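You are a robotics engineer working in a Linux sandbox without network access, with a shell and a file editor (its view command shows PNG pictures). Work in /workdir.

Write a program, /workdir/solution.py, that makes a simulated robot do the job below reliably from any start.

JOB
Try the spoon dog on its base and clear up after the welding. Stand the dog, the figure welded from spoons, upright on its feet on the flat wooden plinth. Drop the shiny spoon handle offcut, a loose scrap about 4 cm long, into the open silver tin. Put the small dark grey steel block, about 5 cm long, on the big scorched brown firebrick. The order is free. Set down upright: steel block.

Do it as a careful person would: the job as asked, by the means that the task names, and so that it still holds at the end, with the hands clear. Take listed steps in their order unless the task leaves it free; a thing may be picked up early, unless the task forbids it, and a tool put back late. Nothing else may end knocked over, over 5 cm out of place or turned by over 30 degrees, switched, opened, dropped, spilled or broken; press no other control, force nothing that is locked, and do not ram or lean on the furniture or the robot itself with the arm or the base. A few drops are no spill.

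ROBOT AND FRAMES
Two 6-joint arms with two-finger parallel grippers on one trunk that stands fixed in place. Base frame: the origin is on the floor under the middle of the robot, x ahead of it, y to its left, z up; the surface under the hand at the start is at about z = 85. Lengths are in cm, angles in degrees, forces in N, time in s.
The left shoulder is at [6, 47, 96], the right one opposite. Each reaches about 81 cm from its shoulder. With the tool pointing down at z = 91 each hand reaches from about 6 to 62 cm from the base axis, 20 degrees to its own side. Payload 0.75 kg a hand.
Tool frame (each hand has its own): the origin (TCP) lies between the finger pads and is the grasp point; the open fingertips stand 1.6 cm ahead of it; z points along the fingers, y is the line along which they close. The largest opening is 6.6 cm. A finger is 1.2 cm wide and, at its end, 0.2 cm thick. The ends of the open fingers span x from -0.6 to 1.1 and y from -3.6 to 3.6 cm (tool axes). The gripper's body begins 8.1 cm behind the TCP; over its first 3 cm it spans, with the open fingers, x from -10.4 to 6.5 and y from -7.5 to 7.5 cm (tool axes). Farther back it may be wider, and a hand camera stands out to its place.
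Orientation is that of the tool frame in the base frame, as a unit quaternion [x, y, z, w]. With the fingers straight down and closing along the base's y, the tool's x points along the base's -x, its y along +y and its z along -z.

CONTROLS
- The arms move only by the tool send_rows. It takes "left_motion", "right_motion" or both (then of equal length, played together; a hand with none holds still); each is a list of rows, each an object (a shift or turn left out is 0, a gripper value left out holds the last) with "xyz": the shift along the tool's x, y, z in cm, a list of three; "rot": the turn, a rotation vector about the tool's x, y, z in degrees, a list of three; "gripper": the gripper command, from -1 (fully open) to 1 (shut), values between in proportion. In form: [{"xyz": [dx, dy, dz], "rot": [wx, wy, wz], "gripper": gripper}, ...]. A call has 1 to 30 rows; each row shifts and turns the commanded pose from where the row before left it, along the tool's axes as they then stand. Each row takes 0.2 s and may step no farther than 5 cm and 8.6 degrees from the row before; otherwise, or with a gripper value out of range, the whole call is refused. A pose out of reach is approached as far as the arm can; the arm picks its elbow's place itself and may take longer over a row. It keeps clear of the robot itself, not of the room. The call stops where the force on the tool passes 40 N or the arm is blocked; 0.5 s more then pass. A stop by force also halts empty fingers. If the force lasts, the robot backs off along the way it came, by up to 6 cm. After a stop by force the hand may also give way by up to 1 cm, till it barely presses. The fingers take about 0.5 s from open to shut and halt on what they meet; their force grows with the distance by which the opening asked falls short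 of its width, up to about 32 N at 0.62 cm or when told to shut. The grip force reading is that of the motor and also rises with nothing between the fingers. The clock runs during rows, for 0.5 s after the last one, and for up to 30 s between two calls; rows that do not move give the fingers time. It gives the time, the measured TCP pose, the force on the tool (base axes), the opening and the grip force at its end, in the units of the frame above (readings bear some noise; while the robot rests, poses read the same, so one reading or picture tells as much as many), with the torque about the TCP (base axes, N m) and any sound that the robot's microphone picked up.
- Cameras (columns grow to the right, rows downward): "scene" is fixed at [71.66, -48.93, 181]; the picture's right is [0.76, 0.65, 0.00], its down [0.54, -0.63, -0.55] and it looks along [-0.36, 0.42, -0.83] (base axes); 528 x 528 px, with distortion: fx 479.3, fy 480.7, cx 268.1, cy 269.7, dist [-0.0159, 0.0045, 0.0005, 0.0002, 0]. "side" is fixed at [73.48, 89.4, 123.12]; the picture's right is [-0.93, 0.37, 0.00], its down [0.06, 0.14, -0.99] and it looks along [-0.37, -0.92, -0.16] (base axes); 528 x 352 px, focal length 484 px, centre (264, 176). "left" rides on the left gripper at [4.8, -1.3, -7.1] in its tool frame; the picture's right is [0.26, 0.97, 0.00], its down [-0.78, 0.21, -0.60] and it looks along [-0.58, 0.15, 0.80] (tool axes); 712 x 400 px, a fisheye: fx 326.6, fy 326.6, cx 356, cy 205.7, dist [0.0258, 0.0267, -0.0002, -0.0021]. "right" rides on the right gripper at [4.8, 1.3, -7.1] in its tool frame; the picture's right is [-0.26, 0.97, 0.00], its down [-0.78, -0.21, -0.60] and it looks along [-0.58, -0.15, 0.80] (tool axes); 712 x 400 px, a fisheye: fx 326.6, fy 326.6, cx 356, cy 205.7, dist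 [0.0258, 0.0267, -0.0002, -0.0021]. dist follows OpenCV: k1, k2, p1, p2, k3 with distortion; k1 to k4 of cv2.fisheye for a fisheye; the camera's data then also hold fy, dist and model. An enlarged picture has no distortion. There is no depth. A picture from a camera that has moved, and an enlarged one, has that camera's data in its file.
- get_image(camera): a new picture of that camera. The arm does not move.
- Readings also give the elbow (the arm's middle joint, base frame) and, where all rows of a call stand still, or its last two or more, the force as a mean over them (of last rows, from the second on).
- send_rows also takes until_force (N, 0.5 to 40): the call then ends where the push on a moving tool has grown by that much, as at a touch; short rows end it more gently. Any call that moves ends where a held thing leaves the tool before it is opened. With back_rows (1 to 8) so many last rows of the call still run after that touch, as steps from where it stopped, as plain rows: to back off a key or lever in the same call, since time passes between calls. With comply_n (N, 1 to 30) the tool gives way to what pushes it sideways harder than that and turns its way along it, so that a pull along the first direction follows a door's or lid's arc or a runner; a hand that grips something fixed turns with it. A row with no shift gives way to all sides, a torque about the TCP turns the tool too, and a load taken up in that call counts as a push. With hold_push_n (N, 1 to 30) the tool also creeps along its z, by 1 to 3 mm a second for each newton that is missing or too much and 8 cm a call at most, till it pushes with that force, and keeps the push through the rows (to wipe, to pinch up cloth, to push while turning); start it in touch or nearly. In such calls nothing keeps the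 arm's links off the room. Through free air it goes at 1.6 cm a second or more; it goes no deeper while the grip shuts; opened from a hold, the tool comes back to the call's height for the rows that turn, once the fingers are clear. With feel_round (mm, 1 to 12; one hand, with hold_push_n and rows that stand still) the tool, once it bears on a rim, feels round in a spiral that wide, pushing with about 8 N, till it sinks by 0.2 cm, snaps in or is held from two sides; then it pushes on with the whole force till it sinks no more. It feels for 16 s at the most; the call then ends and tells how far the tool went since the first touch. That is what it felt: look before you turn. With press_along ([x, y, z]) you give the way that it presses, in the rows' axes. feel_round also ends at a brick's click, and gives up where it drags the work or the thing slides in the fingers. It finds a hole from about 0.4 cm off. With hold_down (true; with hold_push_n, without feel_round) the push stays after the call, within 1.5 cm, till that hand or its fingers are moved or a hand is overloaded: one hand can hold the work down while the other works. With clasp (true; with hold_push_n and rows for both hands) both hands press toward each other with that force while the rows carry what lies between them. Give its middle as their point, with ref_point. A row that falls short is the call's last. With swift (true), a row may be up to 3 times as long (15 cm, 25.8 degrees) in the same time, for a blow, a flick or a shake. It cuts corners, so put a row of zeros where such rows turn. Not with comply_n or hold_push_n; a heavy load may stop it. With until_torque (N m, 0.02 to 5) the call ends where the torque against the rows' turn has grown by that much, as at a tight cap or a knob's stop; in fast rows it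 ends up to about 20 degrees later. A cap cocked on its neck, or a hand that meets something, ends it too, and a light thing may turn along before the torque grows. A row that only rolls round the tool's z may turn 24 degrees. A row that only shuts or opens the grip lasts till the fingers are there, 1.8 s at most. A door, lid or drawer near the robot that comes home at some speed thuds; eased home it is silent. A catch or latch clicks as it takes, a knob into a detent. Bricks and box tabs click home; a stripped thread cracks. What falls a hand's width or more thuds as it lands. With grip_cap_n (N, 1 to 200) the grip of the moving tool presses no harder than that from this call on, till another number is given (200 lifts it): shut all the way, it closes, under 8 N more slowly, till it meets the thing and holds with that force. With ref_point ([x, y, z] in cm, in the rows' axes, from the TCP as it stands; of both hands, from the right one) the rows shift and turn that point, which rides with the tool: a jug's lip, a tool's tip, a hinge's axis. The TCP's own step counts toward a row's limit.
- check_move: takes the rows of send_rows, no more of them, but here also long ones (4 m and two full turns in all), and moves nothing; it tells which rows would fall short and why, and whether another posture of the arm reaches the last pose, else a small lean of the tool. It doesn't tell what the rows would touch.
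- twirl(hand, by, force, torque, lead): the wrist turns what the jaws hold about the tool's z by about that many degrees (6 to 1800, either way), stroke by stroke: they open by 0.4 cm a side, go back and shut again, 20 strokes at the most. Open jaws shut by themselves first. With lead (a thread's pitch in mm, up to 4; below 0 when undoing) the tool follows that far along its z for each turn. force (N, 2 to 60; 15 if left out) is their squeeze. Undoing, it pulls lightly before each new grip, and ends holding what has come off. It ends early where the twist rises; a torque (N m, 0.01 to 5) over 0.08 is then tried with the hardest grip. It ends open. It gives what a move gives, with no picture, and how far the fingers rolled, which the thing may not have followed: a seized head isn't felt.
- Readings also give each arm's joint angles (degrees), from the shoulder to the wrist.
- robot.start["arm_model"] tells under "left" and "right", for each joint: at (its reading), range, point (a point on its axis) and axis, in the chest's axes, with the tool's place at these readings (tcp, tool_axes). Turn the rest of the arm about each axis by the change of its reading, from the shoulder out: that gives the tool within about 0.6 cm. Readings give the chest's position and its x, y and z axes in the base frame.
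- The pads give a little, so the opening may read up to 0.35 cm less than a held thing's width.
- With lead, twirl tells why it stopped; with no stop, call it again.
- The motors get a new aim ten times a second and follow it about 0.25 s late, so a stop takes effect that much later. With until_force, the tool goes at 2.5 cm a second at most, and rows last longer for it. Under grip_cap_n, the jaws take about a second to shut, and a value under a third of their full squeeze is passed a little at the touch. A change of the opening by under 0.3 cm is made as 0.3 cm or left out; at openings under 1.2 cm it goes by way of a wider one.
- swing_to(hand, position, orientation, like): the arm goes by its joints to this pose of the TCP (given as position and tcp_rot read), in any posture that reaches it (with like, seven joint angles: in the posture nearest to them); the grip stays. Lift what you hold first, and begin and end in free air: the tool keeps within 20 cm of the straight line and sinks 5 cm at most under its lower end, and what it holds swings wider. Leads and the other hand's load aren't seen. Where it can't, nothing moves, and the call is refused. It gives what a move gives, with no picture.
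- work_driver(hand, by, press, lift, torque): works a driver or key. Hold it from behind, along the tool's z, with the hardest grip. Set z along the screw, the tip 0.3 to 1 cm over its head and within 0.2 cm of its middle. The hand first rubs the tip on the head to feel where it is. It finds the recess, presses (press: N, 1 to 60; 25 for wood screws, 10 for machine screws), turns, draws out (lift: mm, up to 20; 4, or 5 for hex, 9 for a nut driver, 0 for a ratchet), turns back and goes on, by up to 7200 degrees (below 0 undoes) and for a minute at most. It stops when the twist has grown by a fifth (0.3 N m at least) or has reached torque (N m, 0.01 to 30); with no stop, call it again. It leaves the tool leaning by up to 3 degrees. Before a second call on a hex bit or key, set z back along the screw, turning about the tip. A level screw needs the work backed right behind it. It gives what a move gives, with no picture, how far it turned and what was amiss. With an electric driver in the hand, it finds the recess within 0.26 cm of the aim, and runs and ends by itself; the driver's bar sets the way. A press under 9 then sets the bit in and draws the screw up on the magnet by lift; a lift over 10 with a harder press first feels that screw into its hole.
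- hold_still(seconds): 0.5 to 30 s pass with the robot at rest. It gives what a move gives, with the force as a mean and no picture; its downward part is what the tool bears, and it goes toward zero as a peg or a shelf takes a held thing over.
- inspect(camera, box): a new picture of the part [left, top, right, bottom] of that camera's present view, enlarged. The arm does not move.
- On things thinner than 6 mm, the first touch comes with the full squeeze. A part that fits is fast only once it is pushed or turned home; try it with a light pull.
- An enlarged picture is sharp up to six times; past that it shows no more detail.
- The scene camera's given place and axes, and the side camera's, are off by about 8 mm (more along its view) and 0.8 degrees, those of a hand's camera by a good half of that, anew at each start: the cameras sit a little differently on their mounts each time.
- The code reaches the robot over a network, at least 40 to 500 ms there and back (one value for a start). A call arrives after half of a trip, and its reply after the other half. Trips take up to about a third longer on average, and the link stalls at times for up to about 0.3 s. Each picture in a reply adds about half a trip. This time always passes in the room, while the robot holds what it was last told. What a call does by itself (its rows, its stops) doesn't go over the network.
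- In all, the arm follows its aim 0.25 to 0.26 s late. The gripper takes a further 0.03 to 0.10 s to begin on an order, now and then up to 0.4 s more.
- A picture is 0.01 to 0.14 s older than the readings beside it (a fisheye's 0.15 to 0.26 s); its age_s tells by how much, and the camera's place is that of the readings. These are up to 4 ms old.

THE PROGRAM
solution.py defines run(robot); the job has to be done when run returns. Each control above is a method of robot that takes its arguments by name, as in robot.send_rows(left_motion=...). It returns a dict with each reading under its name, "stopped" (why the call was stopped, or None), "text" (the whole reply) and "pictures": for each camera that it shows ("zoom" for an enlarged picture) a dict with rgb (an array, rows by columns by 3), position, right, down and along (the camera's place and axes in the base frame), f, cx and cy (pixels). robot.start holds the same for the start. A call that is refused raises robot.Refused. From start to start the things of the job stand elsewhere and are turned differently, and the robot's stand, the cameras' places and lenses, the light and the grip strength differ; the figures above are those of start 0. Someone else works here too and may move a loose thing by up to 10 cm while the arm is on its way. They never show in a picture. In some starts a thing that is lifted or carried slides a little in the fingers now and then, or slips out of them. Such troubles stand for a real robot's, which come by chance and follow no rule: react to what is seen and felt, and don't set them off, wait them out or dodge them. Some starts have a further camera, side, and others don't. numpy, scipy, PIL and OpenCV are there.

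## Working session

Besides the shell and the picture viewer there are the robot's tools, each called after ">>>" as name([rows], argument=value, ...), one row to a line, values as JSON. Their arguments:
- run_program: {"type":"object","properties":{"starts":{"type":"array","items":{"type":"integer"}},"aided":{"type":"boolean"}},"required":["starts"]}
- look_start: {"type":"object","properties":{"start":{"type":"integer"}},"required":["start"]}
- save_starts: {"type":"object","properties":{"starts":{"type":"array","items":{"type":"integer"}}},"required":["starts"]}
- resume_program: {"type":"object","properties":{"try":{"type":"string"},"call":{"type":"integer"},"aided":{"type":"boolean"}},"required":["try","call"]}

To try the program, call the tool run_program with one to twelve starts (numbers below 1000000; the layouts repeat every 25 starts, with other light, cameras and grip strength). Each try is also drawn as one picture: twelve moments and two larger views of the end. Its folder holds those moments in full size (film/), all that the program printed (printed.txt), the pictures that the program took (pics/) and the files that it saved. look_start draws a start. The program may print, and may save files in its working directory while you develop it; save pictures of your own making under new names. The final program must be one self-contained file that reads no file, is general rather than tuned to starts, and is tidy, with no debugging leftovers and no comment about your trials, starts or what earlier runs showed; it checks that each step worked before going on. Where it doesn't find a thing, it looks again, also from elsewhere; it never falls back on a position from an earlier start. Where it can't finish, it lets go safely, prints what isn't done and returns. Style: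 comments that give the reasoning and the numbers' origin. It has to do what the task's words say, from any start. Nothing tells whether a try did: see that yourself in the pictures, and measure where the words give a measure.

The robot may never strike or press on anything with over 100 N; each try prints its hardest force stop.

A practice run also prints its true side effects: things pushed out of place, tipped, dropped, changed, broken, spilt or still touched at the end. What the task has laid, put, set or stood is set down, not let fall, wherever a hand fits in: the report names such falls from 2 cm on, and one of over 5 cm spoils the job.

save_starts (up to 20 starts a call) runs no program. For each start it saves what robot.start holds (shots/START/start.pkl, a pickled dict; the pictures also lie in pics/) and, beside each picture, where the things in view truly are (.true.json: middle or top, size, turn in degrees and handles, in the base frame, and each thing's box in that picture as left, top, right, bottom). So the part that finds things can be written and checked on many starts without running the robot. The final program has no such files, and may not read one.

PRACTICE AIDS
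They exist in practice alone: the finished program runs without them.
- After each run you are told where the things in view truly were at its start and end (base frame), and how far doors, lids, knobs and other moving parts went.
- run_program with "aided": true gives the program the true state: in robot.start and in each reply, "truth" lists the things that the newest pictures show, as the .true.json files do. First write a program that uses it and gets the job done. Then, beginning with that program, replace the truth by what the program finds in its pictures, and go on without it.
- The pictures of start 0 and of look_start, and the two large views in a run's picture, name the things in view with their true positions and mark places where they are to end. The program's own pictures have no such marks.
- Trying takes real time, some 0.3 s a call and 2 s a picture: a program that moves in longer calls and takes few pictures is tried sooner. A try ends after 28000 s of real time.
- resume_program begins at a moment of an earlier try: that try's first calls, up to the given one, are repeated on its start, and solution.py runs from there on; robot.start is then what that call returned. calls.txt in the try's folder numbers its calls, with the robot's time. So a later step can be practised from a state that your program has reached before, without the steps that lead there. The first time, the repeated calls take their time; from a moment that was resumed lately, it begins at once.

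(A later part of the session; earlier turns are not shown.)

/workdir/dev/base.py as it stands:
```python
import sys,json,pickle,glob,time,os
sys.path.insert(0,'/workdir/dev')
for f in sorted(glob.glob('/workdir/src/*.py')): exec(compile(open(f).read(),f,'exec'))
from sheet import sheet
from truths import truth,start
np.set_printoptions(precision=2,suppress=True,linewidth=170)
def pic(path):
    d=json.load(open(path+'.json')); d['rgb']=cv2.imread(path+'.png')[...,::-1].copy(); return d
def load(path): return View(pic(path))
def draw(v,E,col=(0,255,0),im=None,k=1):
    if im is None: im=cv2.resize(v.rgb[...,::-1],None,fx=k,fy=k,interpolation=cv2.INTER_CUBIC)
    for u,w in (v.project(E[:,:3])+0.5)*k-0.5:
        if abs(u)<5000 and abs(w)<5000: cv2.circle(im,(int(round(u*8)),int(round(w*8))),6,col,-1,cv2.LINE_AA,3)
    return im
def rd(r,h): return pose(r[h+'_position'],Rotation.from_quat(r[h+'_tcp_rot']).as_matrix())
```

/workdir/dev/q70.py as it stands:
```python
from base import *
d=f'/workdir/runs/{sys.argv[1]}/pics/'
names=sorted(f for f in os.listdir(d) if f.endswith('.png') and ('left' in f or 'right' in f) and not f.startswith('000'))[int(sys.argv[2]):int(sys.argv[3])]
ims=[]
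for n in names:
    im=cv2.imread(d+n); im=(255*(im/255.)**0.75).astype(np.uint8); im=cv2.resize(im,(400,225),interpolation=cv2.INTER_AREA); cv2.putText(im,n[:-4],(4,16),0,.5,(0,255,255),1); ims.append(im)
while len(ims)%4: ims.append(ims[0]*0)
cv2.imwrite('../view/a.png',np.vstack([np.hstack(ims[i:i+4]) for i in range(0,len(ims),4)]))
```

>>> run_program(starts=[1084,1085,1086,1087,1088,1089,1090,1091,1092,1093,1094,1095])

```text
start 1084: the program ran to its end; ended at 233 s after 93 calls; force stops 0; side effects: none; picture: runs/064_start1084/film.png
truly, at the start (base frame, cm): spoon dog middle [43.6, 12.8, 96.2], turned -152.0 degrees; wooden plinth middle [39.5, -8.3, 88.2], turned 166.0 degrees; spoon handle offcut middle [30.4, 34.5, 87.5], turned -112.0 degrees; quench tin middle [66.8, 12.7, 90.7], turned -82.0 degrees; steel block middle [25.5, 25.9, 88.2], turned 27.0 degrees; scorched firebrick middle [41.9, 31.8, 88.5], turned -90.0 degrees; lamp arm middle [51.0, -55.4, 120.1], turned to 0.0 degrees (shut 0.0, open 35.0); earth clamp lever middle [26.3, 45.0, 89.8], turned to -1.0 degrees (shut 0.0, open 22.0); bent spoon leg middle [37.6, 54.5, 91.1], turned -110.0 degrees; earth clamp middle [26.3, 44.6, 86.2], turned -90.0 degrees; bent spoon leg middle [32.9, 61.7, 91.1], turned -80.0 degrees; pliers middle [49.8, 51.1, 85.8], turned 90.0 degrees; lamp head middle [23.8, -41.7, 149.3], turned to 0.0 degrees (shut 0.0, open 60.0); lamp button middle [48.6, -56.2, 86.6], slid to -0.0 (shut 0.0, open 0.4); broken firebrick middle [59.9, 46.0, 86.5], turned -90.0 degrees; welding plate middle [38.8, 9.7, 86.0], turned -90.0 degrees
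truly, at the end (base frame, cm): spoon dog middle [38.6, -4.9, 98.7], turned -166.0 degrees; wooden plinth middle [39.5, -8.3, 88.2], turned 166.0 degrees; spoon handle offcut middle [66.5, 14.8, 85.9], turned 32.0 degrees; quench tin middle [66.8, 12.7, 90.7], turned -82.0 degrees; steel block middle [43.9, 32.4, 91.1], turned 60.0 degrees; scorched firebrick middle [41.9, 31.8, 88.5], turned -90.0 degrees; earth clamp lever middle [26.3, 45.0, 89.8], turned to -1.0 degrees (shut 0.0, open 22.0); earth clamp middle [26.3, 44.6, 86.2], turned -90.0 degrees; bent spoon leg middle [37.6, 54.5, 91.1], turned -110.0 degrees; lamp arm middle [51.0, -55.4, 120.1], turned to 0.0 degrees (shut 0.0, open 35.0); bent spoon leg middle [32.9, 61.7, 91.1], turned -80.0 degrees; lamp head middle [23.8, -41.7, 149.3], turned to 0.0 degrees (shut 0.0, open 60.0); lamp button middle [48.6, -56.2, 86.6], slid to -0.0 (shut 0.0, open 0.4); pliers middle [49.8, 51.1, 85.8], turned 90.0 degrees; teaspoon middle [39.9, 73.5, 85.4], turned -93.0 degrees
truly, parts that move: lamp arm turns from 0 (shut) to 35 (open) degrees: 0 at the start, 0 to 0 on the way, 0 at the end; earth clamp lever turns from 0 (shut) to 22 (open) degrees: -1 at the start, -1 to -1 on the way, -1 at the end; lamp head turns from 0 (shut) to 60 (open) degrees: 0 at the start, 0 to 0 on the way, 0 at the end; lamp button slides from 0 (shut) to 4 (open) mm: -0 at the start, -0 to -0 on the way, -0 at the end; top bench drawer slides from 0 (shut) to 380 (open) mm: 0 at the start, 0 to 0 on the way, 0 at the end
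spoon dog to the plinth: done
steel block to the firebrick: done
offcut to the tin: done

start 1085: the program ran to its end; ended at 293 s after 104 calls; force stops 0; side effects: none; picture: runs/064_start1085/film.png
truly, at the start (base frame, cm): spoon dog middle [43.6, 17.8, 96.2], turned -152.0 degrees; wooden plinth middle [38.5, -7.3, 88.2], turned -177.0 degrees; spoon handle offcut middle [30.4, 39.5, 87.5], turned -112.0 degrees; quench tin middle [74.1, 16.9, 90.7], turned 49.0 degrees; steel block middle [25.1, 24.5, 88.2], turned 163.0 degrees; scorched firebrick middle [41.9, 36.8, 88.5], turned -90.0 degrees; lamp arm middle [51.0, -50.4, 120.1], turned to 0.0 degrees (shut 0.0, open 35.0); earth clamp lever middle [26.3, 50.0, 89.8], turned to -1.0 degrees (shut 0.0, open 22.0); earth clamp middle [26.3, 49.6, 86.2], turned -90.0 degrees; bent spoon leg middle [37.6, 59.5, 91.1], turned -110.0 degrees; lamp button middle [48.6, -51.2, 86.6], slid to -0.0 (shut 0.0, open 0.4); lamp head middle [23.8, -36.7, 149.3], turned to 0.0 degrees (shut 0.0, open 60.0); bent spoon leg middle [32.9, 66.7, 91.1], turned -80.0 degrees; pliers middle [49.8, 56.1, 85.8], turned 90.0 degrees; welding plate middle [38.8, 14.7, 86.0], turned -90.0 degrees; broken firebrick middle [59.9, 51.0, 86.5], turned -90.0 degrees
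truly, at the end (base frame, cm): spoon dog middle [39.2, -5.5, 98.7], turned -161.0 degrees; wooden plinth middle [38.5, -7.3, 88.2], turned -177.0 degrees; spoon handle offcut middle [72.0, 15.2, 85.9], turned -170.0 degrees; quench tin middle [74.1, 16.9, 90.7], turned 49.0 degrees; steel block middle [43.8, 37.5, 91.1], turned -151.0 degrees; scorched firebrick middle [41.9, 36.8, 88.5], turned -90.0 degrees; earth clamp lever middle [26.3, 50.0, 89.8], turned to -1.0 degrees (shut 0.0, open 22.0); earth clamp middle [26.3, 49.6, 86.2], turned -90.0 degrees; lamp arm middle [51.0, -50.4, 120.1], turned to 0.0 degrees (shut 0.0, open 35.0); bent spoon leg middle [37.6, 59.5, 91.1], turned -110.0 degrees; bent spoon leg middle [32.9, 66.7, 91.1], turned -80.0 degrees; lamp head middle [23.8, -36.7, 149.3], turned to 0.0 degrees (shut 0.0, open 60.0); lamp button middle [48.6, -51.2, 86.6], slid to -0.0 (shut 0.0, open 0.4); pliers middle [49.8, 56.1, 85.8], turned 90.0 degrees
truly, parts that move: lamp arm turns from 0 (shut) to 35 (open) degrees: 0 at the start, 0 to 0 on the way, 0 at the end; earth clamp lever turns from 0 (shut) to 22 (open) degrees: -1 at the start, -1 to -1 on the way, -1 at the end; lamp button slides from 0 (shut) to 4 (open) mm: -0 at the start, -0 to -0 on the way, -0 at the end; lamp head turns from 0 (shut) to 60 (open) degrees: 0 at the start, 0 to 0 on the way, 0 at the end; top bench drawer slides from 0 (shut) to 380 (open) mm: 0 at the start, 0 to 0 on the way, 0 at the end; tape hook slides from 0 (shut) to 70 (open) mm: -0 at the start, -0 to -0 on the way, -0 at the end
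the steel block is not where it was
spoon dog to the plinth: done
steel block to the firebrick: done
offcut to the tin: done

start 1086: the program ran to its end; ended at 277 s after 112 calls; force stops 0; side effects: none; picture: runs/064_start1086/film.png
truly, at the start (base frame, cm): spoon dog middle [43.6, 17.8, 96.2], turned -152.0 degrees; wooden plinth middle [37.9, -2.4, 88.2], turned 3.0 degrees; spoon handle offcut middle [30.4, 39.5, 87.5], turned -112.0 degrees; quench tin middle [75.3, 24.2, 90.7], turned 86.0 degrees; steel block middle [27.4, 18.6, 88.2], turned 9.0 degrees; scorched firebrick middle [41.9, 36.8, 88.5], turned -90.0 degrees; lamp arm middle [51.0, -50.4, 120.1], turned to 0.0 degrees (shut 0.0, open 35.0); earth clamp lever middle [26.3, 50.0, 89.8], turned to -1.0 degrees (shut 0.0, open 22.0); bent spoon leg middle [37.6, 59.5, 91.1], turned -110.0 degrees; earth clamp middle [26.3, 49.6, 86.2], turned -90.0 degrees; bent spoon leg middle [32.9, 66.7, 91.1], turned -80.0 degrees; lamp button middle [48.6, -51.2, 86.6], slid to -0.0 (shut 0.0, open 0.4); lamp head middle [23.8, -36.7, 149.3], turned to 0.0 degrees (shut 0.0, open 60.0); pliers middle [49.8, 56.1, 85.8], turned 90.0 degrees; broken firebrick middle [59.9, 51.0, 86.5], turned -90.0 degrees; welding plate middle [38.8, 14.7, 86.0], turned -90.0 degrees
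truly, at the end (base frame, cm): spoon dog middle [38.7, -2.4, 98.7], turned -177.0 degrees; wooden plinth middle [37.9, -2.4, 88.2], turned 3.0 degrees; spoon handle offcut middle [72.8, 24.4, 85.9], turned 37.0 degrees; quench tin middle [75.3, 24.1, 90.7], turned 86.0 degrees; steel block middle [44.0, 37.4, 91.1], turned 43.0 degrees; scorched firebrick middle [41.9, 36.8, 88.5], turned -90.0 degrees; earth clamp lever middle [26.3, 50.0, 89.8], turned to -1.0 degrees (shut 0.0, open 22.0); lamp arm middle [51.0, -50.4, 120.1], turned to 0.0 degrees (shut 0.0, open 35.0); earth clamp middle [26.3, 49.6, 86.2], turned -90.0 degrees; bent spoon leg middle [37.6, 59.5, 91.1], turned -110.0 degrees; bent spoon leg middle [32.9, 66.7, 91.1], turned -80.0 degrees; lamp head middle [23.8, -36.7, 149.3], turned to 0.0 degrees (shut 0.0, open 60.0); lamp button middle [48.6, -51.2, 86.6], slid to -0.0 (shut 0.0, open 0.4); pliers middle [49.8, 56.1, 85.8], turned 90.0 degrees; broken firebrick middle [59.9, 51.0, 86.5], turned -90.0 degrees; welding plate middle [38.8, 14.7, 86.0], turned -90.0 degrees
truly, parts that move: lamp arm turns from 0 (shut) to 35 (open) degrees: 0 at the start, 0 to 0 on the way, 0 at the end; earth clamp lever turns from 0 (shut) to 22 (open) degrees: -1 at the start, -1 to -1 on the way, -1 at the end; lamp button slides from 0 (shut) to 4 (open) mm: -0 at the start, -0 to -0 on the way, -0 at the end; lamp head turns from 0 (shut) to 60 (open) degrees: 0 at the start, 0 to 0 on the way, 0 at the end; top bench drawer slides from 0 (shut) to 380 (open) mm: 0 at the start, 0 to 0 on the way, 0 at the end; tape hook slides from 0 (shut) to 70 (open) mm: -0 at the start, -0 to -0 on the way, -0 at the end
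the fingers closed past the offcut
spoon dog to the plinth: done
steel block to the firebrick: done
offcut to the tin: done

start 1087: the program ran to its end; ended at 252 s after 103 calls; force stops 0; side effects: none; picture: runs/064_start1087/film.png
truly, at the start (base frame, cm): spoon dog middle [43.6, -12.2, 96.2], turned -152.0 degrees; wooden plinth middle [38.5, -37.5, 88.2], turned 9.0 degrees; spoon handle offcut middle [30.4, 9.5, 87.5], turned -112.0 degrees; quench tin middle [71.5, -19.4, 90.7], turned 23.0 degrees; steel block middle [26.5, -7.6, 88.2], turned 2.0 degrees; scorched firebrick middle [41.9, 6.8, 88.5], turned -90.0 degrees; bent spoon leg middle [32.9, 36.7, 91.1], turned -80.0 degrees; teaspoon middle [31.5, 51.0, 85.4], turned -90.0 degrees; teaspoon middle [39.9, 48.5, 85.4], turned -93.0 degrees; welding plate middle [38.7, -15.3, 86.0], turned -90.0 degrees; bent spoon leg middle [37.6, 29.5, 91.1], turned -110.0 degrees; teaspoon middle [44.7, 48.0, 85.4], turned -86.0 degrees; spoon handle middle [34.2, 62.5, 85.4], turned to 0.0 degrees (shut 0.0, open 90.0); spoon handle middle [39.2, 61.5, 85.4], turned to 0.0 degrees (shut 0.0, open 90.0); spoon handle middle [44.8, 61.5, 85.4], turned to 0.0 degrees (shut 0.0, open 90.0); earth clamp lever middle [26.3, 20.0, 89.8], turned to -1.0 degrees (shut 0.0, open 22.0)
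truly, at the end (base frame, cm): spoon dog middle [39.5, -37.1, 98.7], turned -169.0 degrees; wooden plinth middle [38.5, -37.5, 88.2], turned 9.0 degrees; spoon handle offcut middle [73.7, -21.0, 85.9], turned 97.0 degrees; quench tin middle [71.5, -19.4, 90.7], turned 23.0 degrees; steel block middle [43.7, 7.3, 91.1], turned 30.0 degrees; scorched firebrick middle [41.9, 6.8, 88.5], turned -90.0 degrees; bent spoon leg middle [32.9, 36.7, 91.1], turned -80.0 degrees; teaspoon middle [31.5, 51.0, 85.4], turned -90.0 degrees; bent spoon leg middle [37.6, 29.5, 91.1], turned -110.0 degrees; teaspoon middle [39.9, 48.5, 85.4], turned -93.0 degrees; earth clamp lever middle [26.3, 20.0, 89.8], turned to -1.0 degrees (shut 0.0, open 22.0); spoon handle middle [34.2, 62.5, 85.4], turned to 0.0 degrees (shut 0.0, open 90.0); teaspoon middle [44.7, 48.0, 85.4], turned -86.0 degrees; spoon handle middle [39.2, 61.5, 85.4], turned to 0.0 degrees (shut 0.0, open 90.0); earth clamp middle [26.3, 19.5, 86.2], turned -90.0 degrees; lamp head middle [23.8, -66.7, 149.3], turned to 0.0 degrees (shut 0.0, open 60.0)
truly, parts that move: spoon handle turns from 0 (shut) to 90 (open) degrees: 0 at the start, 0 to 0 on the way, 0 at the end; spoon handle turns from 0 (shut) to 90 (open) degrees: 0 at the start, 0 to 0 on the way, 0 at the end; spoon handle turns from 0 (shut) to 90 (open) degrees: 0 at the start, 0 to 0 on the way, 0 at the end; earth clamp lever turns from 0 (shut) to 22 (open) degrees: -1 at the start, -1.1 to -1 on the way, -1 at the end; lamp head turns from 0 (shut) to 60 (open) degrees: 0 at the start, 0 to 0 on the way, 0 at the end; lamp arm turns from 0 (shut) to 35 (open) degrees: 0 at the start, 0 to 0 on the way, 0 at the end; spoon handle turns from 0 (shut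) to 90 (open) degrees: 0 at the start, 0 to 0 on the way, 0 at the end
spoon dog to the plinth: done
steel block to the firebrick: done
offcut to the tin: done

start 1088: the program ran to its end; ended at 276 s after 110 calls; force stops 0; side effects: none; picture: runs/064_start1088/film.png
truly, at the start (base frame, cm): spoon dog middle [43.6, -12.2, 96.2], turned -152.0 degrees; wooden plinth middle [36.6, -36.8, 88.2], turned 18.0 degrees; spoon handle offcut middle [30.4, 9.5, 87.5], turned -112.0 degrees; quench tin middle [70.1, -13.3, 90.7], turned -136.0 degrees; steel block middle [26.5, -14.3, 88.2], turned -42.0 degrees; scorched firebrick middle [41.9, 6.8, 88.5], turned -90.0 degrees; bent spoon leg middle [32.9, 36.7, 91.1], turned -80.0 degrees; teaspoon middle [31.5, 51.0, 85.4], turned -90.0 degrees; teaspoon middle [39.9, 48.5, 85.4], turned -93.0 degrees; welding plate middle [38.8, -15.3, 86.0], turned -90.0 degrees; bent spoon leg middle [37.6, 29.5, 91.1], turned -110.0 degrees; teaspoon middle [44.6, 48.0, 85.4], turned -86.0 degrees; spoon handle middle [34.1, 62.5, 85.4], turned to 0.0 degrees (shut 0.0, open 90.0); spoon handle middle [39.2, 61.5, 85.4], turned to 0.0 degrees (shut 0.0, open 90.0); spoon handle middle [44.8, 61.5, 85.4], turned to 0.0 degrees (shut 0.0, open 90.0); earth clamp lever middle [26.3, 20.0, 89.8], turned to -1.0 degrees (shut 0.0, open 22.0)
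truly, at the end (base frame, cm): spoon dog middle [37.2, -36.5, 98.7], turned -160.0 degrees; wooden plinth middle [36.6, -36.8, 88.2], turned 18.0 degrees; quench tin middle [70.1, -13.3, 90.7], turned -136.0 degrees; steel block middle [36.6, -1.1, 91.1], turned -37.0 degrees; scorched firebrick middle [36.5, 0.8, 88.5], turned -90.0 degrees; bent spoon leg middle [32.9, 36.7, 91.1], turned -80.0 degrees; teaspoon middle [31.5, 51.0, 85.4], turned -90.0 degrees; teaspoon middle [39.9, 48.5, 85.4], turned -93.0 degrees; spoon handle middle [34.1, 62.5, 85.4], turned to 0.0 degrees (shut 0.0, open 90.0); bent spoon leg middle [37.6, 29.5, 91.1], turned -110.0 degrees; teaspoon middle [44.6, 48.0, 85.4], turned -86.0 degrees; spoon handle middle [39.2, 61.5, 85.4], turned to 0.0 degrees (shut 0.0, open 90.0); earth clamp lever middle [26.2, 20.0, 89.8], turned to -1.0 degrees (shut 0.0, open 22.0); spoon handle middle [44.8, 61.5, 85.4], turned to 0.0 degrees (shut 0.0, open 90.0); earth clamp middle [26.2, 19.5, 86.2], turned -90.0 degrees; tablespoon middle [34.0, 73.4, 85.5], turned -89.0 degrees
truly, parts that move: spoon handle turns from 0 (shut) to 90 (open) degrees: 0 at the start, 0 to 0 on the way, 0 at the end; spoon handle turns from 0 (shut) to 90 (open) degrees: 0 at the start, 0 to 0 on the way, 0 at the end; spoon handle turns from 0 (shut) to 90 (open) degrees: 0 at the start, 0 to 0 on the way, 0 at the end; earth clamp lever turns from 0 (shut) to 22 (open) degrees: -1 at the start, -1.1 to -1 on the way, -1 at the end; lamp head turns from 0 (shut) to 60 (open) degrees: 0 at the start, 0 to 0 on the way, 0 at the end; lamp arm turns from 0 (shut) to 35 (open) degrees: 0 at the start, 0 to 0 on the way, 0 at the end; spoon handle turns from 0 (shut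) to 90 (open) degrees: 0 at the start, 0 to 0 on the way, 0 at the end; tape hook slides from 0 (shut) to 70 (open) mm: -0 at the start, -0 to -0 on the way, -0 at the end
the firebrick is not where it was
the steel block is not where it should be
spoon dog to the plinth: done
steel block to the firebrick: done
offcut to the tin: done

start 1089: the program ran to its end; ended at 290 s after 102 calls; force stops 0; side effects: none; picture: runs/064_start1089/film.png
truly, at the start (base frame, cm): spoon dog middle [48.6, 12.8, 96.2], turned -152.0 degrees; wooden plinth middle [38.6, -12.2, 88.2], turned 166.0 degrees; spoon handle offcut middle [35.4, 34.5, 87.5], turned -112.0 degrees; quench tin middle [73.8, 18.2, 90.7], turned -126.0 degrees; steel block middle [31.3, 10.5, 88.2], turned -131.0 degrees; scorched firebrick middle [46.9, 31.8, 88.5], turned -90.0 degrees; lamp arm middle [56.0, -55.4, 120.1], turned to 0.0 degrees (shut 0.0, open 35.0); earth clamp lever middle [31.3, 45.0, 89.8], turned to -1.0 degrees (shut 0.0, open 22.0); earth clamp middle [31.3, 44.6, 86.2], turned -90.0 degrees; welding plate middle [43.8, 9.7, 86.0], turned -90.0 degrees; bent spoon leg middle [42.6, 54.5, 91.1], turned -110.0 degrees; lamp button middle [53.6, -56.2, 86.6], slid to -0.0 (shut 0.0, open 0.4); bent spoon leg middle [37.9, 61.7, 91.1], turned -80.0 degrees; pliers middle [54.8, 51.1, 85.8], turned 90.0 degrees
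truly, at the end (base frame, cm): spoon dog middle [39.8, -10.8, 98.7], turned -178.0 degrees; wooden plinth middle [38.6, -12.2, 88.2], turned 166.0 degrees; spoon handle offcut middle [75.4, 17.2, 85.9], turned 89.0 degrees; quench tin middle [73.8, 18.1, 90.7], turned -126.0 degrees; steel block middle [43.9, 27.5, 91.1], turned -105.0 degrees; scorched firebrick middle [41.9, 26.8, 88.5], turned -90.0 degrees; earth clamp lever middle [31.3, 45.0, 89.8], turned to -1.0 degrees (shut 0.0, open 22.0); earth clamp middle [31.3, 44.6, 86.2], turned -90.0 degrees; bent spoon leg middle [37.9, 61.7, 91.1], turned -80.0 degrees; bent spoon leg middle [42.6, 54.5, 91.1], turned -110.0 degrees; lamp arm middle [56.0, -55.4, 120.1], turned to 0.0 degrees (shut 0.0, open 35.0); lamp button middle [53.6, -56.2, 86.6], slid to -0.0 (shut 0.0, open 0.4); pliers middle [54.8, 51.1, 85.8], turned 90.0 degrees
truly, parts that move: lamp arm turns from 0 (shut) to 35 (open) degrees: 0 at the start, 0 to 0 on the way, 0 at the end; earth clamp lever turns from 0 (shut) to 22 (open) degrees: -1 at the start, -1.1 to -1 on the way, -1 at the end; lamp button slides from 0 (shut) to 4 (open) mm: -0 at the start, -0 to -0 on the way, -0 at the end; lamp head turns from 0 (shut) to 60 (open) degrees: 0 at the start, 0 to 0 on the way, 0 at the end; top bench drawer slides from 0 (shut) to 380 (open) mm: 0 at the start, 0 to 0 on the way, 0 at the end
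the firebrick is not where it was
spoon dog to the plinth: done
steel block to the firebrick: done
offcut to the tin: done

start 1090: the program ran to its end; ended at 322 s after 114 calls; force stops 0; side effects: none; picture: runs/064_start1090/film.png
truly, at the start (base frame, cm): spoon dog middle [43.6, 7.8, 96.2], turned -152.0 degrees; wooden plinth middle [35.7, -16.0, 88.2], turned -165.0 degrees; spoon handle offcut middle [30.4, 29.5, 87.5], turned -112.0 degrees; quench tin middle [65.3, 8.4, 90.7], turned 113.0 degrees; steel block middle [25.6, 10.2, 88.2], turned 31.0 degrees; scorched firebrick middle [41.9, 26.8, 88.5], turned -90.0 degrees; lamp arm middle [51.0, -60.4, 120.1], turned to 0.0 degrees (shut 0.0, open 35.0); earth clamp lever middle [26.3, 40.0, 89.8], turned to -1.0 degrees (shut 0.0, open 22.0); earth clamp middle [26.3, 39.6, 86.2], turned -90.0 degrees; welding plate middle [38.8, 4.7, 86.0], turned -90.0 degrees; lamp button middle [48.6, -61.2, 86.6], slid to -0.0 (shut 0.0, open 0.4); bent spoon leg middle [37.6, 49.5, 91.1], turned -110.0 degrees; bent spoon leg middle [32.9, 56.7, 91.1], turned -80.0 degrees; pliers middle [49.8, 46.1, 85.8], turned 90.0 degrees
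truly, at the end (base frame, cm): spoon dog middle [36.7, -15.5, 98.7], turned -164.0 degrees; wooden plinth middle [35.7, -16.0, 88.2], turned -165.0 degrees; spoon handle offcut middle [65.0, 11.5, 85.9], turned -174.0 degrees; quench tin middle [65.3, 8.4, 90.7], turned 113.0 degrees; steel block middle [43.8, 27.3, 91.1], turned 91.0 degrees; scorched firebrick middle [41.9, 26.8, 88.5], turned -90.0 degrees; earth clamp lever middle [26.3, 40.0, 89.8], turned to -1.0 degrees (shut 0.0, open 22.0); bent spoon leg middle [32.9, 56.7, 91.1], turned -80.0 degrees; bent spoon leg middle [37.6, 49.5, 91.1], turned -110.0 degrees; earth clamp middle [26.3, 39.6, 86.2], turned -90.0 degrees; lamp arm middle [51.0, -60.4, 120.1], turned to 0.0 degrees (shut 0.0, open 35.0); pliers middle [49.8, 46.1, 85.8], turned 90.0 degrees; teaspoon middle [31.5, 71.0, 85.4], turned -90.0 degrees; lamp button middle [48.6, -61.2, 86.6], slid to -0.0 (shut 0.0, open 0.4); teaspoon middle [39.9, 68.5, 85.4], turned -93.0 degrees; teaspoon middle [44.6, 68.0, 85.4], turned -86.0 degrees
truly, parts that move: lamp arm turns from 0 (shut) to 35 (open) degrees: 0 at the start, 0 to 0 on the way, 0 at the end; earth clamp lever turns from 0 (shut) to 22 (open) degrees: -1 at the start, -1 to -1 on the way, -1 at the end; lamp button slides from 0 (shut) to 4 (open) mm: -0 at the start, -0 to -0 on the way, -0 at the end; lamp head turns from 0 (shut) to 60 (open) degrees: 0 at the start, 0 to 0 on the way, 0 at the end; top bench drawer slides from 0 (shut) to 380 (open) mm: 0 at the start, 0 to 0 on the way, 0 at the end; tape hook slides from 0 (shut) to 70 (open) mm: -0 at the start, -0 to -0 on the way, -0 at the end
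the steel block is not where it should be
spoon dog to the plinth: done
steel block to the firebrick: done
offcut to the tin: done

start 1091: the program ran to its end; ended at 239 s after 97 calls; force stops 0; side effects: none; picture: runs/064_start1091/film.png
truly, at the start (base frame, cm): spoon dog middle [43.6, -12.2, 96.2], turned -152.0 degrees; wooden plinth middle [37.6, -32.2, 88.2], turned 6.0 degrees; spoon handle offcut middle [30.4, 9.5, 87.5], turned -112.0 degrees; quench tin middle [73.2, -21.7, 90.7], turned -67.0 degrees; steel block middle [25.3, -11.4, 88.2], turned -53.0 degrees; scorched firebrick middle [41.9, 6.8, 88.5], turned -90.0 degrees; bent spoon leg middle [32.9, 36.7, 91.1], turned -80.0 degrees; teaspoon middle [31.5, 51.0, 85.4], turned -90.0 degrees; welding plate middle [38.8, -15.3, 86.0], turned -90.0 degrees; teaspoon middle [39.9, 48.5, 85.4], turned -93.0 degrees; bent spoon leg middle [37.6, 29.5, 91.1], turned -110.0 degrees; teaspoon middle [44.6, 48.0, 85.4], turned -86.0 degrees; spoon handle middle [34.1, 62.5, 85.4], turned to 0.0 degrees (shut 0.0, open 90.0); spoon handle middle [39.2, 61.5, 85.4], turned to 0.0 degrees (shut 0.0, open 90.0); spoon handle middle [44.8, 61.5, 85.4], turned to 0.0 degrees (shut 0.0, open 90.0); earth clamp lever middle [26.3, 20.0, 89.8], turned to -1.0 degrees (shut 0.0, open 22.0)
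truly, at the end (base frame, cm): spoon dog middle [38.3, -31.9, 98.7], turned -172.0 degrees; wooden plinth middle [37.6, -32.2, 88.2], turned 6.0 degrees; spoon handle offcut middle [72.5, -21.5, 85.9], turned 76.0 degrees; quench tin middle [73.2, -21.7, 90.7], turned -67.0 degrees; steel block middle [43.9, 6.0, 91.1], turned -45.0 degrees; scorched firebrick middle [41.9, 6.8, 88.5], turned -90.0 degrees; bent spoon leg middle [32.9, 36.7, 91.1], turned -80.0 degrees; teaspoon middle [31.5, 51.0, 85.4], turned -90.0 degrees; teaspoon middle [39.9, 48.5, 85.4], turned -93.0 degrees; spoon handle middle [34.1, 62.5, 85.4], turned to 0.0 degrees (shut 0.0, open 90.0); bent spoon leg middle [37.6, 29.5, 91.1], turned -110.0 degrees; spoon handle middle [39.2, 61.5, 85.4], turned to 0.0 degrees (shut 0.0, open 90.0); teaspoon middle [44.6, 48.0, 85.4], turned -86.0 degrees; earth clamp lever middle [26.3, 20.0, 89.8], turned to -1.0 degrees (shut 0.0, open 22.0); spoon handle middle [44.8, 61.5, 85.4], turned to 0.0 degrees (shut 0.0, open 90.0); tablespoon middle [34.0, 73.4, 85.5], turned -89.0 degrees
truly, parts that move: spoon handle turns from 0 (shut) to 90 (open) degrees: 0 at the start, 0 to 0 on the way, 0 at the end; spoon handle turns from 0 (shut) to 90 (open) degrees: 0 at the start, 0 to 0 on the way, 0 at the end; spoon handle turns from 0 (shut) to 90 (open) degrees: 0 at the start, 0 to 0 on the way, 0 at the end; earth clamp lever turns from 0 (shut) to 22 (open) degrees: -1 at the start, -1.1 to -1 on the way, -1 at the end; lamp head turns from 0 (shut) to 60 (open) degrees: 0 at the start, 0 to 0 on the way, 0 at the end; spoon handle turns from 0 (shut) to 90 (open) degrees: 0 at the start, 0 to 0 on the way, 0 at the end
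spoon dog to the plinth: done
steel block to the firebrick: done
offcut to the tin: done

start 1092: the program ran to its end; ended at 254 s after 101 calls; force stops 0; side effects: none; picture: runs/064_start1092/film.png
truly, at the start (base frame, cm): spoon dog middle [48.6, -17.2, 96.2], turned -152.0 degrees; wooden plinth middle [44.1, -40.0, 88.2], turned 7.0 degrees; spoon handle offcut middle [35.4, 4.5, 87.5], turned -112.0 degrees; quench tin middle [72.0, -27.9, 90.7], turned 87.0 degrees; steel block middle [29.8, -6.6, 88.2], turned 152.0 degrees; scorched firebrick middle [46.9, 1.8, 88.5], turned -90.0 degrees; teaspoon middle [36.5, 45.9, 85.4], turned -90.0 degrees; bent spoon leg middle [37.9, 31.7, 91.1], turned -80.0 degrees; spoon handle middle [39.2, 57.5, 85.4], turned to 0.0 degrees (shut 0.0, open 90.0); welding plate middle [43.7, -20.3, 86.0], turned -90.0 degrees; teaspoon middle [44.9, 43.5, 85.4], turned -93.0 degrees; spoon handle middle [44.2, 56.5, 85.4], turned to 0.0 degrees (shut 0.0, open 90.0); teaspoon middle [49.7, 43.0, 85.4], turned -86.0 degrees; spoon handle middle [49.8, 56.5, 85.4], turned to 0.0 degrees (shut 0.0, open 90.0); bent spoon leg middle [42.6, 24.5, 91.1], turned -110.0 degrees; tablespoon middle [39.0, 68.4, 85.5], turned -89.0 degrees
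truly, at the end (base frame, cm): spoon dog middle [45.0, -39.6, 98.7], turned -172.0 degrees; wooden plinth middle [44.1, -40.0, 88.2], turned 7.0 degrees; spoon handle offcut middle [70.5, -25.7, 85.9], turned 27.0 degrees; quench tin middle [72.0, -27.9, 90.7], turned 87.0 degrees; steel block middle [47.3, 2.4, 91.1], turned -166.0 degrees; scorched firebrick middle [46.9, 1.8, 88.5], turned -90.0 degrees; teaspoon middle [36.5, 45.9, 85.4], turned -90.0 degrees; bent spoon leg middle [37.9, 31.7, 91.1], turned -80.0 degrees; spoon handle middle [39.2, 57.5, 85.4], turned to 0.0 degrees (shut 0.0, open 90.0); teaspoon middle [44.9, 43.5, 85.4], turned -93.0 degrees; spoon handle middle [44.2, 56.5, 85.4], turned to 0.0 degrees (shut 0.0, open 90.0); teaspoon middle [49.7, 43.0, 85.4], turned -86.0 degrees; bent spoon leg middle [42.6, 24.5, 91.1], turned -110.0 degrees; tablespoon middle [39.0, 68.4, 85.5], turned -89.0 degrees; spoon handle middle [49.8, 56.5, 85.4], turned to 0.0 degrees (shut 0.0, open 90.0); tablespoon middle [44.6, 67.4, 85.5], turned -92.0 degrees
truly, parts that move: spoon handle turns from 0 (shut) to 90 (open) degrees: 0 at the start, 0 to 0 on the way, 0 at the end; spoon handle turns from 0 (shut) to 90 (open) degrees: 0 at the start, 0 to 0 on the way, 0 at the end; spoon handle turns from 0 (shut) to 90 (open) degrees: 0 at the start, 0 to 0 on the way, 0 at the end; earth clamp lever turns from 0 (shut) to 22 (open) degrees: -1 at the start, -1.1 to -1 on the way, -1 at the end; lamp head turns from 0 (shut) to 60 (open) degrees: 0 at the start, 0 to 0 on the way, 0 at the end; spoon handle turns from 0 (shut) to 90 (open) degrees: 0 at the start, 0 to 0 on the way, 0 at the end
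spoon dog to the plinth: done
steel block to the firebrick: done
offcut to the tin: done

start 1093: the program ran to its end; ended at 277 s after 107 calls; force stops 0; side effects: none; picture: runs/064_start1093/film.png
truly, at the start (base frame, cm): spoon dog middle [43.6, 12.8, 96.2], turned -152.0 degrees; wooden plinth middle [35.5, -8.8, 88.2], turned -172.0 degrees; spoon handle offcut middle [30.4, 34.5, 87.5], turned -112.0 degrees; quench tin middle [66.5, 8.5, 90.7], turned 170.0 degrees; steel block middle [25.7, 14.1, 88.2], turned -101.0 degrees; scorched firebrick middle [41.9, 31.8, 88.5], turned -90.0 degrees; lamp arm middle [51.0, -55.4, 120.1], turned to 0.0 degrees (shut 0.0, open 35.0); earth clamp lever middle [26.3, 45.0, 89.8], turned to -1.0 degrees (shut 0.0, open 22.0); lamp head middle [23.8, -41.7, 149.3], turned to 0.0 degrees (shut 0.0, open 60.0); earth clamp middle [26.3, 44.6, 86.2], turned -90.0 degrees; welding plate middle [38.8, 9.7, 86.0], turned -90.0 degrees; lamp button middle [48.6, -56.2, 86.6], slid to -0.0 (shut 0.0, open 0.4); bent spoon leg middle [37.6, 54.5, 91.1], turned -110.0 degrees; pliers middle [49.8, 51.1, 85.8], turned 90.0 degrees; bent spoon leg middle [32.9, 61.7, 91.1], turned -80.0 degrees; broken firebrick middle [59.9, 46.0, 86.5], turned -90.0 degrees
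truly, at the end (base frame, cm): spoon dog middle [36.4, -8.4, 98.7], turned -171.0 degrees; wooden plinth middle [35.5, -8.8, 88.2], turned -172.0 degrees; spoon handle offcut middle [65.7, 5.4, 85.9], turned -24.0 degrees; quench tin middle [66.5, 8.4, 90.7], turned 170.0 degrees; steel block middle [43.8, 32.4, 91.1], turned -59.0 degrees; scorched firebrick middle [41.9, 31.8, 88.5], turned -90.0 degrees; earth clamp lever middle [26.3, 45.0, 89.8], turned to -1.0 degrees (shut 0.0, open 22.0); earth clamp middle [26.3, 44.6, 86.2], turned -90.0 degrees; bent spoon leg middle [37.6, 54.5, 91.1], turned -110.0 degrees; bent spoon leg middle [32.9, 61.7, 91.1], turned -80.0 degrees; lamp arm middle [51.0, -55.4, 120.1], turned to 0.0 degrees (shut 0.0, open 35.0); lamp head middle [23.8, -41.7, 149.3], turned to 0.0 degrees (shut 0.0, open 60.0); lamp button middle [48.6, -56.2, 86.6], slid to -0.0 (shut 0.0, open 0.4); pliers middle [49.8, 51.1, 85.8], turned 90.0 degrees; teaspoon middle [31.5, 76.0, 85.4], turned -90.0 degrees
truly, parts that move: lamp arm turns from 0 (shut) to 35 (open) degrees: 0 at the start, 0 to 0 on the way, 0 at the end; earth clamp lever turns from 0 (shut) to 22 (open) degrees: -1 at the start, -1 to -1 on the way, -1 at the end; lamp head turns from 0 (shut) to 60 (open) degrees: 0 at the start, 0 to 0 on the way, 0 at the end; lamp button slides from 0 (shut) to 4 (open) mm: -0 at the start, -0 to -0 on the way, -0 at the end; top bench drawer slides from 0 (shut) to 380 (open) mm: 0 at the start, 0 to 0 on the way, 0 at the end
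the steel block is not where it was
spoon dog to the plinth: done
steel block to the firebrick: done
offcut to the tin: done

start 1094: the program ran to its end; ended at 302 s after 114 calls; force stops 0; side effects: none; picture: runs/064_start1094/film.png
truly, at the start (base frame, cm): spoon dog middle [43.6, -12.2, 96.2], turned -152.0 degrees; wooden plinth middle [34.4, -31.5, 88.2], turned -175.0 degrees; spoon handle offcut middle [30.4, 9.5, 87.5], turned -112.0 degrees; quench tin middle [72.9, -20.3, 90.7], turned -173.0 degrees; steel block middle [26.8, -11.7, 88.2], turned 175.0 degrees; scorched firebrick middle [41.9, 6.8, 88.5], turned -90.0 degrees; bent spoon leg middle [32.9, 36.7, 91.1], turned -80.0 degrees; teaspoon middle [31.5, 51.0, 85.4], turned -90.0 degrees; teaspoon middle [39.9, 48.5, 85.4], turned -93.0 degrees; welding plate middle [38.8, -15.3, 86.0], turned -90.0 degrees; bent spoon leg middle [37.6, 29.5, 91.1], turned -110.0 degrees; teaspoon middle [44.6, 48.0, 85.4], turned -86.0 degrees; spoon handle middle [34.1, 62.5, 85.4], turned to 0.0 degrees (shut 0.0, open 90.0); spoon handle middle [39.2, 61.5, 85.4], turned to 0.0 degrees (shut 0.0, open 90.0); spoon handle middle [44.8, 61.5, 85.4], turned to 0.0 degrees (shut 0.0, open 90.0); earth clamp lever middle [26.3, 20.0, 89.8], turned to -1.0 degrees (shut 0.0, open 22.0)
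truly, at the end (base frame, cm): spoon dog middle [35.4, -31.2, 98.7], turned -175.0 degrees; wooden plinth middle [34.4, -31.5, 88.2], turned -175.0 degrees; quench tin middle [72.9, -20.3, 90.7], turned -173.0 degrees; steel block middle [44.0, 7.4, 91.1], turned 166.0 degrees; scorched firebrick middle [41.9, 6.8, 88.5], turned -90.0 degrees; bent spoon leg middle [32.9, 36.7, 91.1], turned -80.0 degrees; teaspoon middle [31.5, 51.0, 85.4], turned -90.0 degrees; teaspoon middle [39.9, 48.5, 85.4], turned -93.0 degrees; bent spoon leg middle [37.6, 29.5, 91.1], turned -110.0 degrees; spoon handle middle [34.1, 62.5, 85.4], turned to 0.0 degrees (shut 0.0, open 90.0); teaspoon middle [44.6, 48.0, 85.4], turned -86.0 degrees; earth clamp lever middle [26.3, 20.0, 89.8], turned to -1.0 degrees (shut 0.0, open 22.0); spoon handle middle [39.2, 61.5, 85.4], turned to 0.0 degrees (shut 0.0, open 90.0); earth clamp middle [26.3, 19.6, 86.2], turned -90.0 degrees; spoon handle middle [44.8, 61.5, 85.4], turned to 0.0 degrees (shut 0.0, open 90.0); lamp head middle [23.8, -66.7, 149.3], turned to 0.0 degrees (shut 0.0, open 60.0)
truly, parts that move: spoon handle turns from 0 (shut) to 90 (open) degrees: 0 at the start, 0 to 0 on the way, 0 at the end; spoon handle turns from 0 (shut) to 90 (open) degrees: 0 at the start, 0 to 0 on the way, 0 at the end; spoon handle turns from 0 (shut) to 90 (open) degrees: 0 at the start, 0 to 0 on the way, 0 at the end; earth clamp lever turns from 0 (shut) to 22 (open) degrees: -1 at the start, -1 to -1 on the way, -1 at the end; lamp head turns from 0 (shut) to 60 (open) degrees: 0 at the start, 0 to 0 on the way, 0 at the end; lamp arm turns from 0 (shut) to 35 (open) degrees: 0 at the start, 0 to 0 on the way, 0 at the end; spoon handle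 turns from 0 (shut) to 90 (open) degrees: 0 at the start, 0 to 0 on the way, 0 at the end
the steel block is not where it was
spoon dog to the plinth: done
steel block to the firebrick: done
offcut to the tin: done

start 1095: the program ran to its end; ended at 242 s after 101 calls; force stops 0; side effects: none; picture: runs/064_start1095/film.png
truly, at the start (base frame, cm): spoon dog middle [43.6, 7.8, 96.2], turned -152.0 degrees; wooden plinth middle [39.9, -17.9, 88.2], turned -173.0 degrees; spoon handle offcut middle [30.4, 29.5, 87.5], turned -112.0 degrees; quench tin middle [67.2, 8.8, 90.7], turned 103.0 degrees; steel block middle [28.0, 17.0, 88.2], turned -90.0 degrees; scorched firebrick middle [41.9, 26.8, 88.5], turned -90.0 degrees; lamp arm middle [51.0, -60.4, 120.1], turned to 0.0 degrees (shut 0.0, open 35.0); earth clamp lever middle [26.3, 40.0, 89.8], turned to -1.0 degrees (shut 0.0, open 22.0); earth clamp middle [26.3, 39.6, 86.2], turned -90.0 degrees; bent spoon leg middle [37.6, 49.5, 91.1], turned -110.0 degrees; lamp button middle [48.6, -61.2, 86.6], slid to -0.0 (shut 0.0, open 0.4); welding plate middle [38.8, 4.7, 86.0], turned -90.0 degrees; bent spoon leg middle [32.9, 56.7, 91.1], turned -80.0 degrees; pliers middle [49.8, 46.1, 85.8], turned 90.0 degrees; broken firebrick middle [59.9, 41.0, 86.5], turned -90.0 degrees
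truly, at the end (base frame, cm): spoon dog middle [40.9, -17.6, 98.7], turned -172.0 degrees; wooden plinth middle [39.9, -17.9, 88.2], turned -173.0 degrees; spoon handle offcut middle [70.4, 7.8, 85.9], turned 79.0 degrees; quench tin middle [67.2, 8.8, 90.7], turned 103.0 degrees; steel block middle [43.0, 24.6, 91.1], turned -89.0 degrees; scorched firebrick middle [40.8, 23.9, 88.5], turned -89.0 degrees; earth clamp lever middle [26.3, 40.0, 89.8], turned to -1.0 degrees (shut 0.0, open 22.0); bent spoon leg middle [32.9, 56.7, 91.1], turned -80.0 degrees; bent spoon leg middle [37.6, 49.5, 91.1], turned -110.0 degrees; earth clamp middle [26.3, 39.6, 86.2], turned -90.0 degrees; lamp arm middle [51.0, -60.4, 120.1], turned to 0.0 degrees (shut 0.0, open 35.0); pliers middle [49.8, 46.1, 85.8], turned 90.0 degrees; lamp button middle [48.6, -61.2, 86.6], slid to -0.0 (shut 0.0, open 0.4); broken firebrick middle [59.9, 41.0, 86.5], turned -90.0 degrees
truly, parts that move: lamp arm turns from 0 (shut) to 35 (open) degrees: 0 at the start, 0 to 0 on the way, 0 at the end; earth clamp lever turns from 0 (shut) to 22 (open) degrees: -1 at the start, -1 to -1 on the way, -1 at the end; lamp button slides from 0 (shut) to 4 (open) mm: -0 at the start, -0 to -0 on the way, -0 at the end; lamp head turns from 0 (shut) to 60 (open) degrees: 0 at the start, 0 to 0 on the way, 0 at the end; top bench drawer slides from 0 (shut) to 380 (open) mm: 0 at the start, 0 to 0 on the way, 0 at the end; tape hook slides from 0 (shut) to 70 (open) mm: -0 at the start, -0 to -0 on the way, -0 at the end
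the firebrick is not where it was
spoon dog to the plinth: done
steel block to the firebrick: done
offcut to the tin: done
```

```bash
cd /workdir/dev && for s in 1088 1094 1086 1090; do python3 q70.py 064_start$s 2 30; cp ../view/a.png ../view/a$s.png; done
```

```text
(no output)
```

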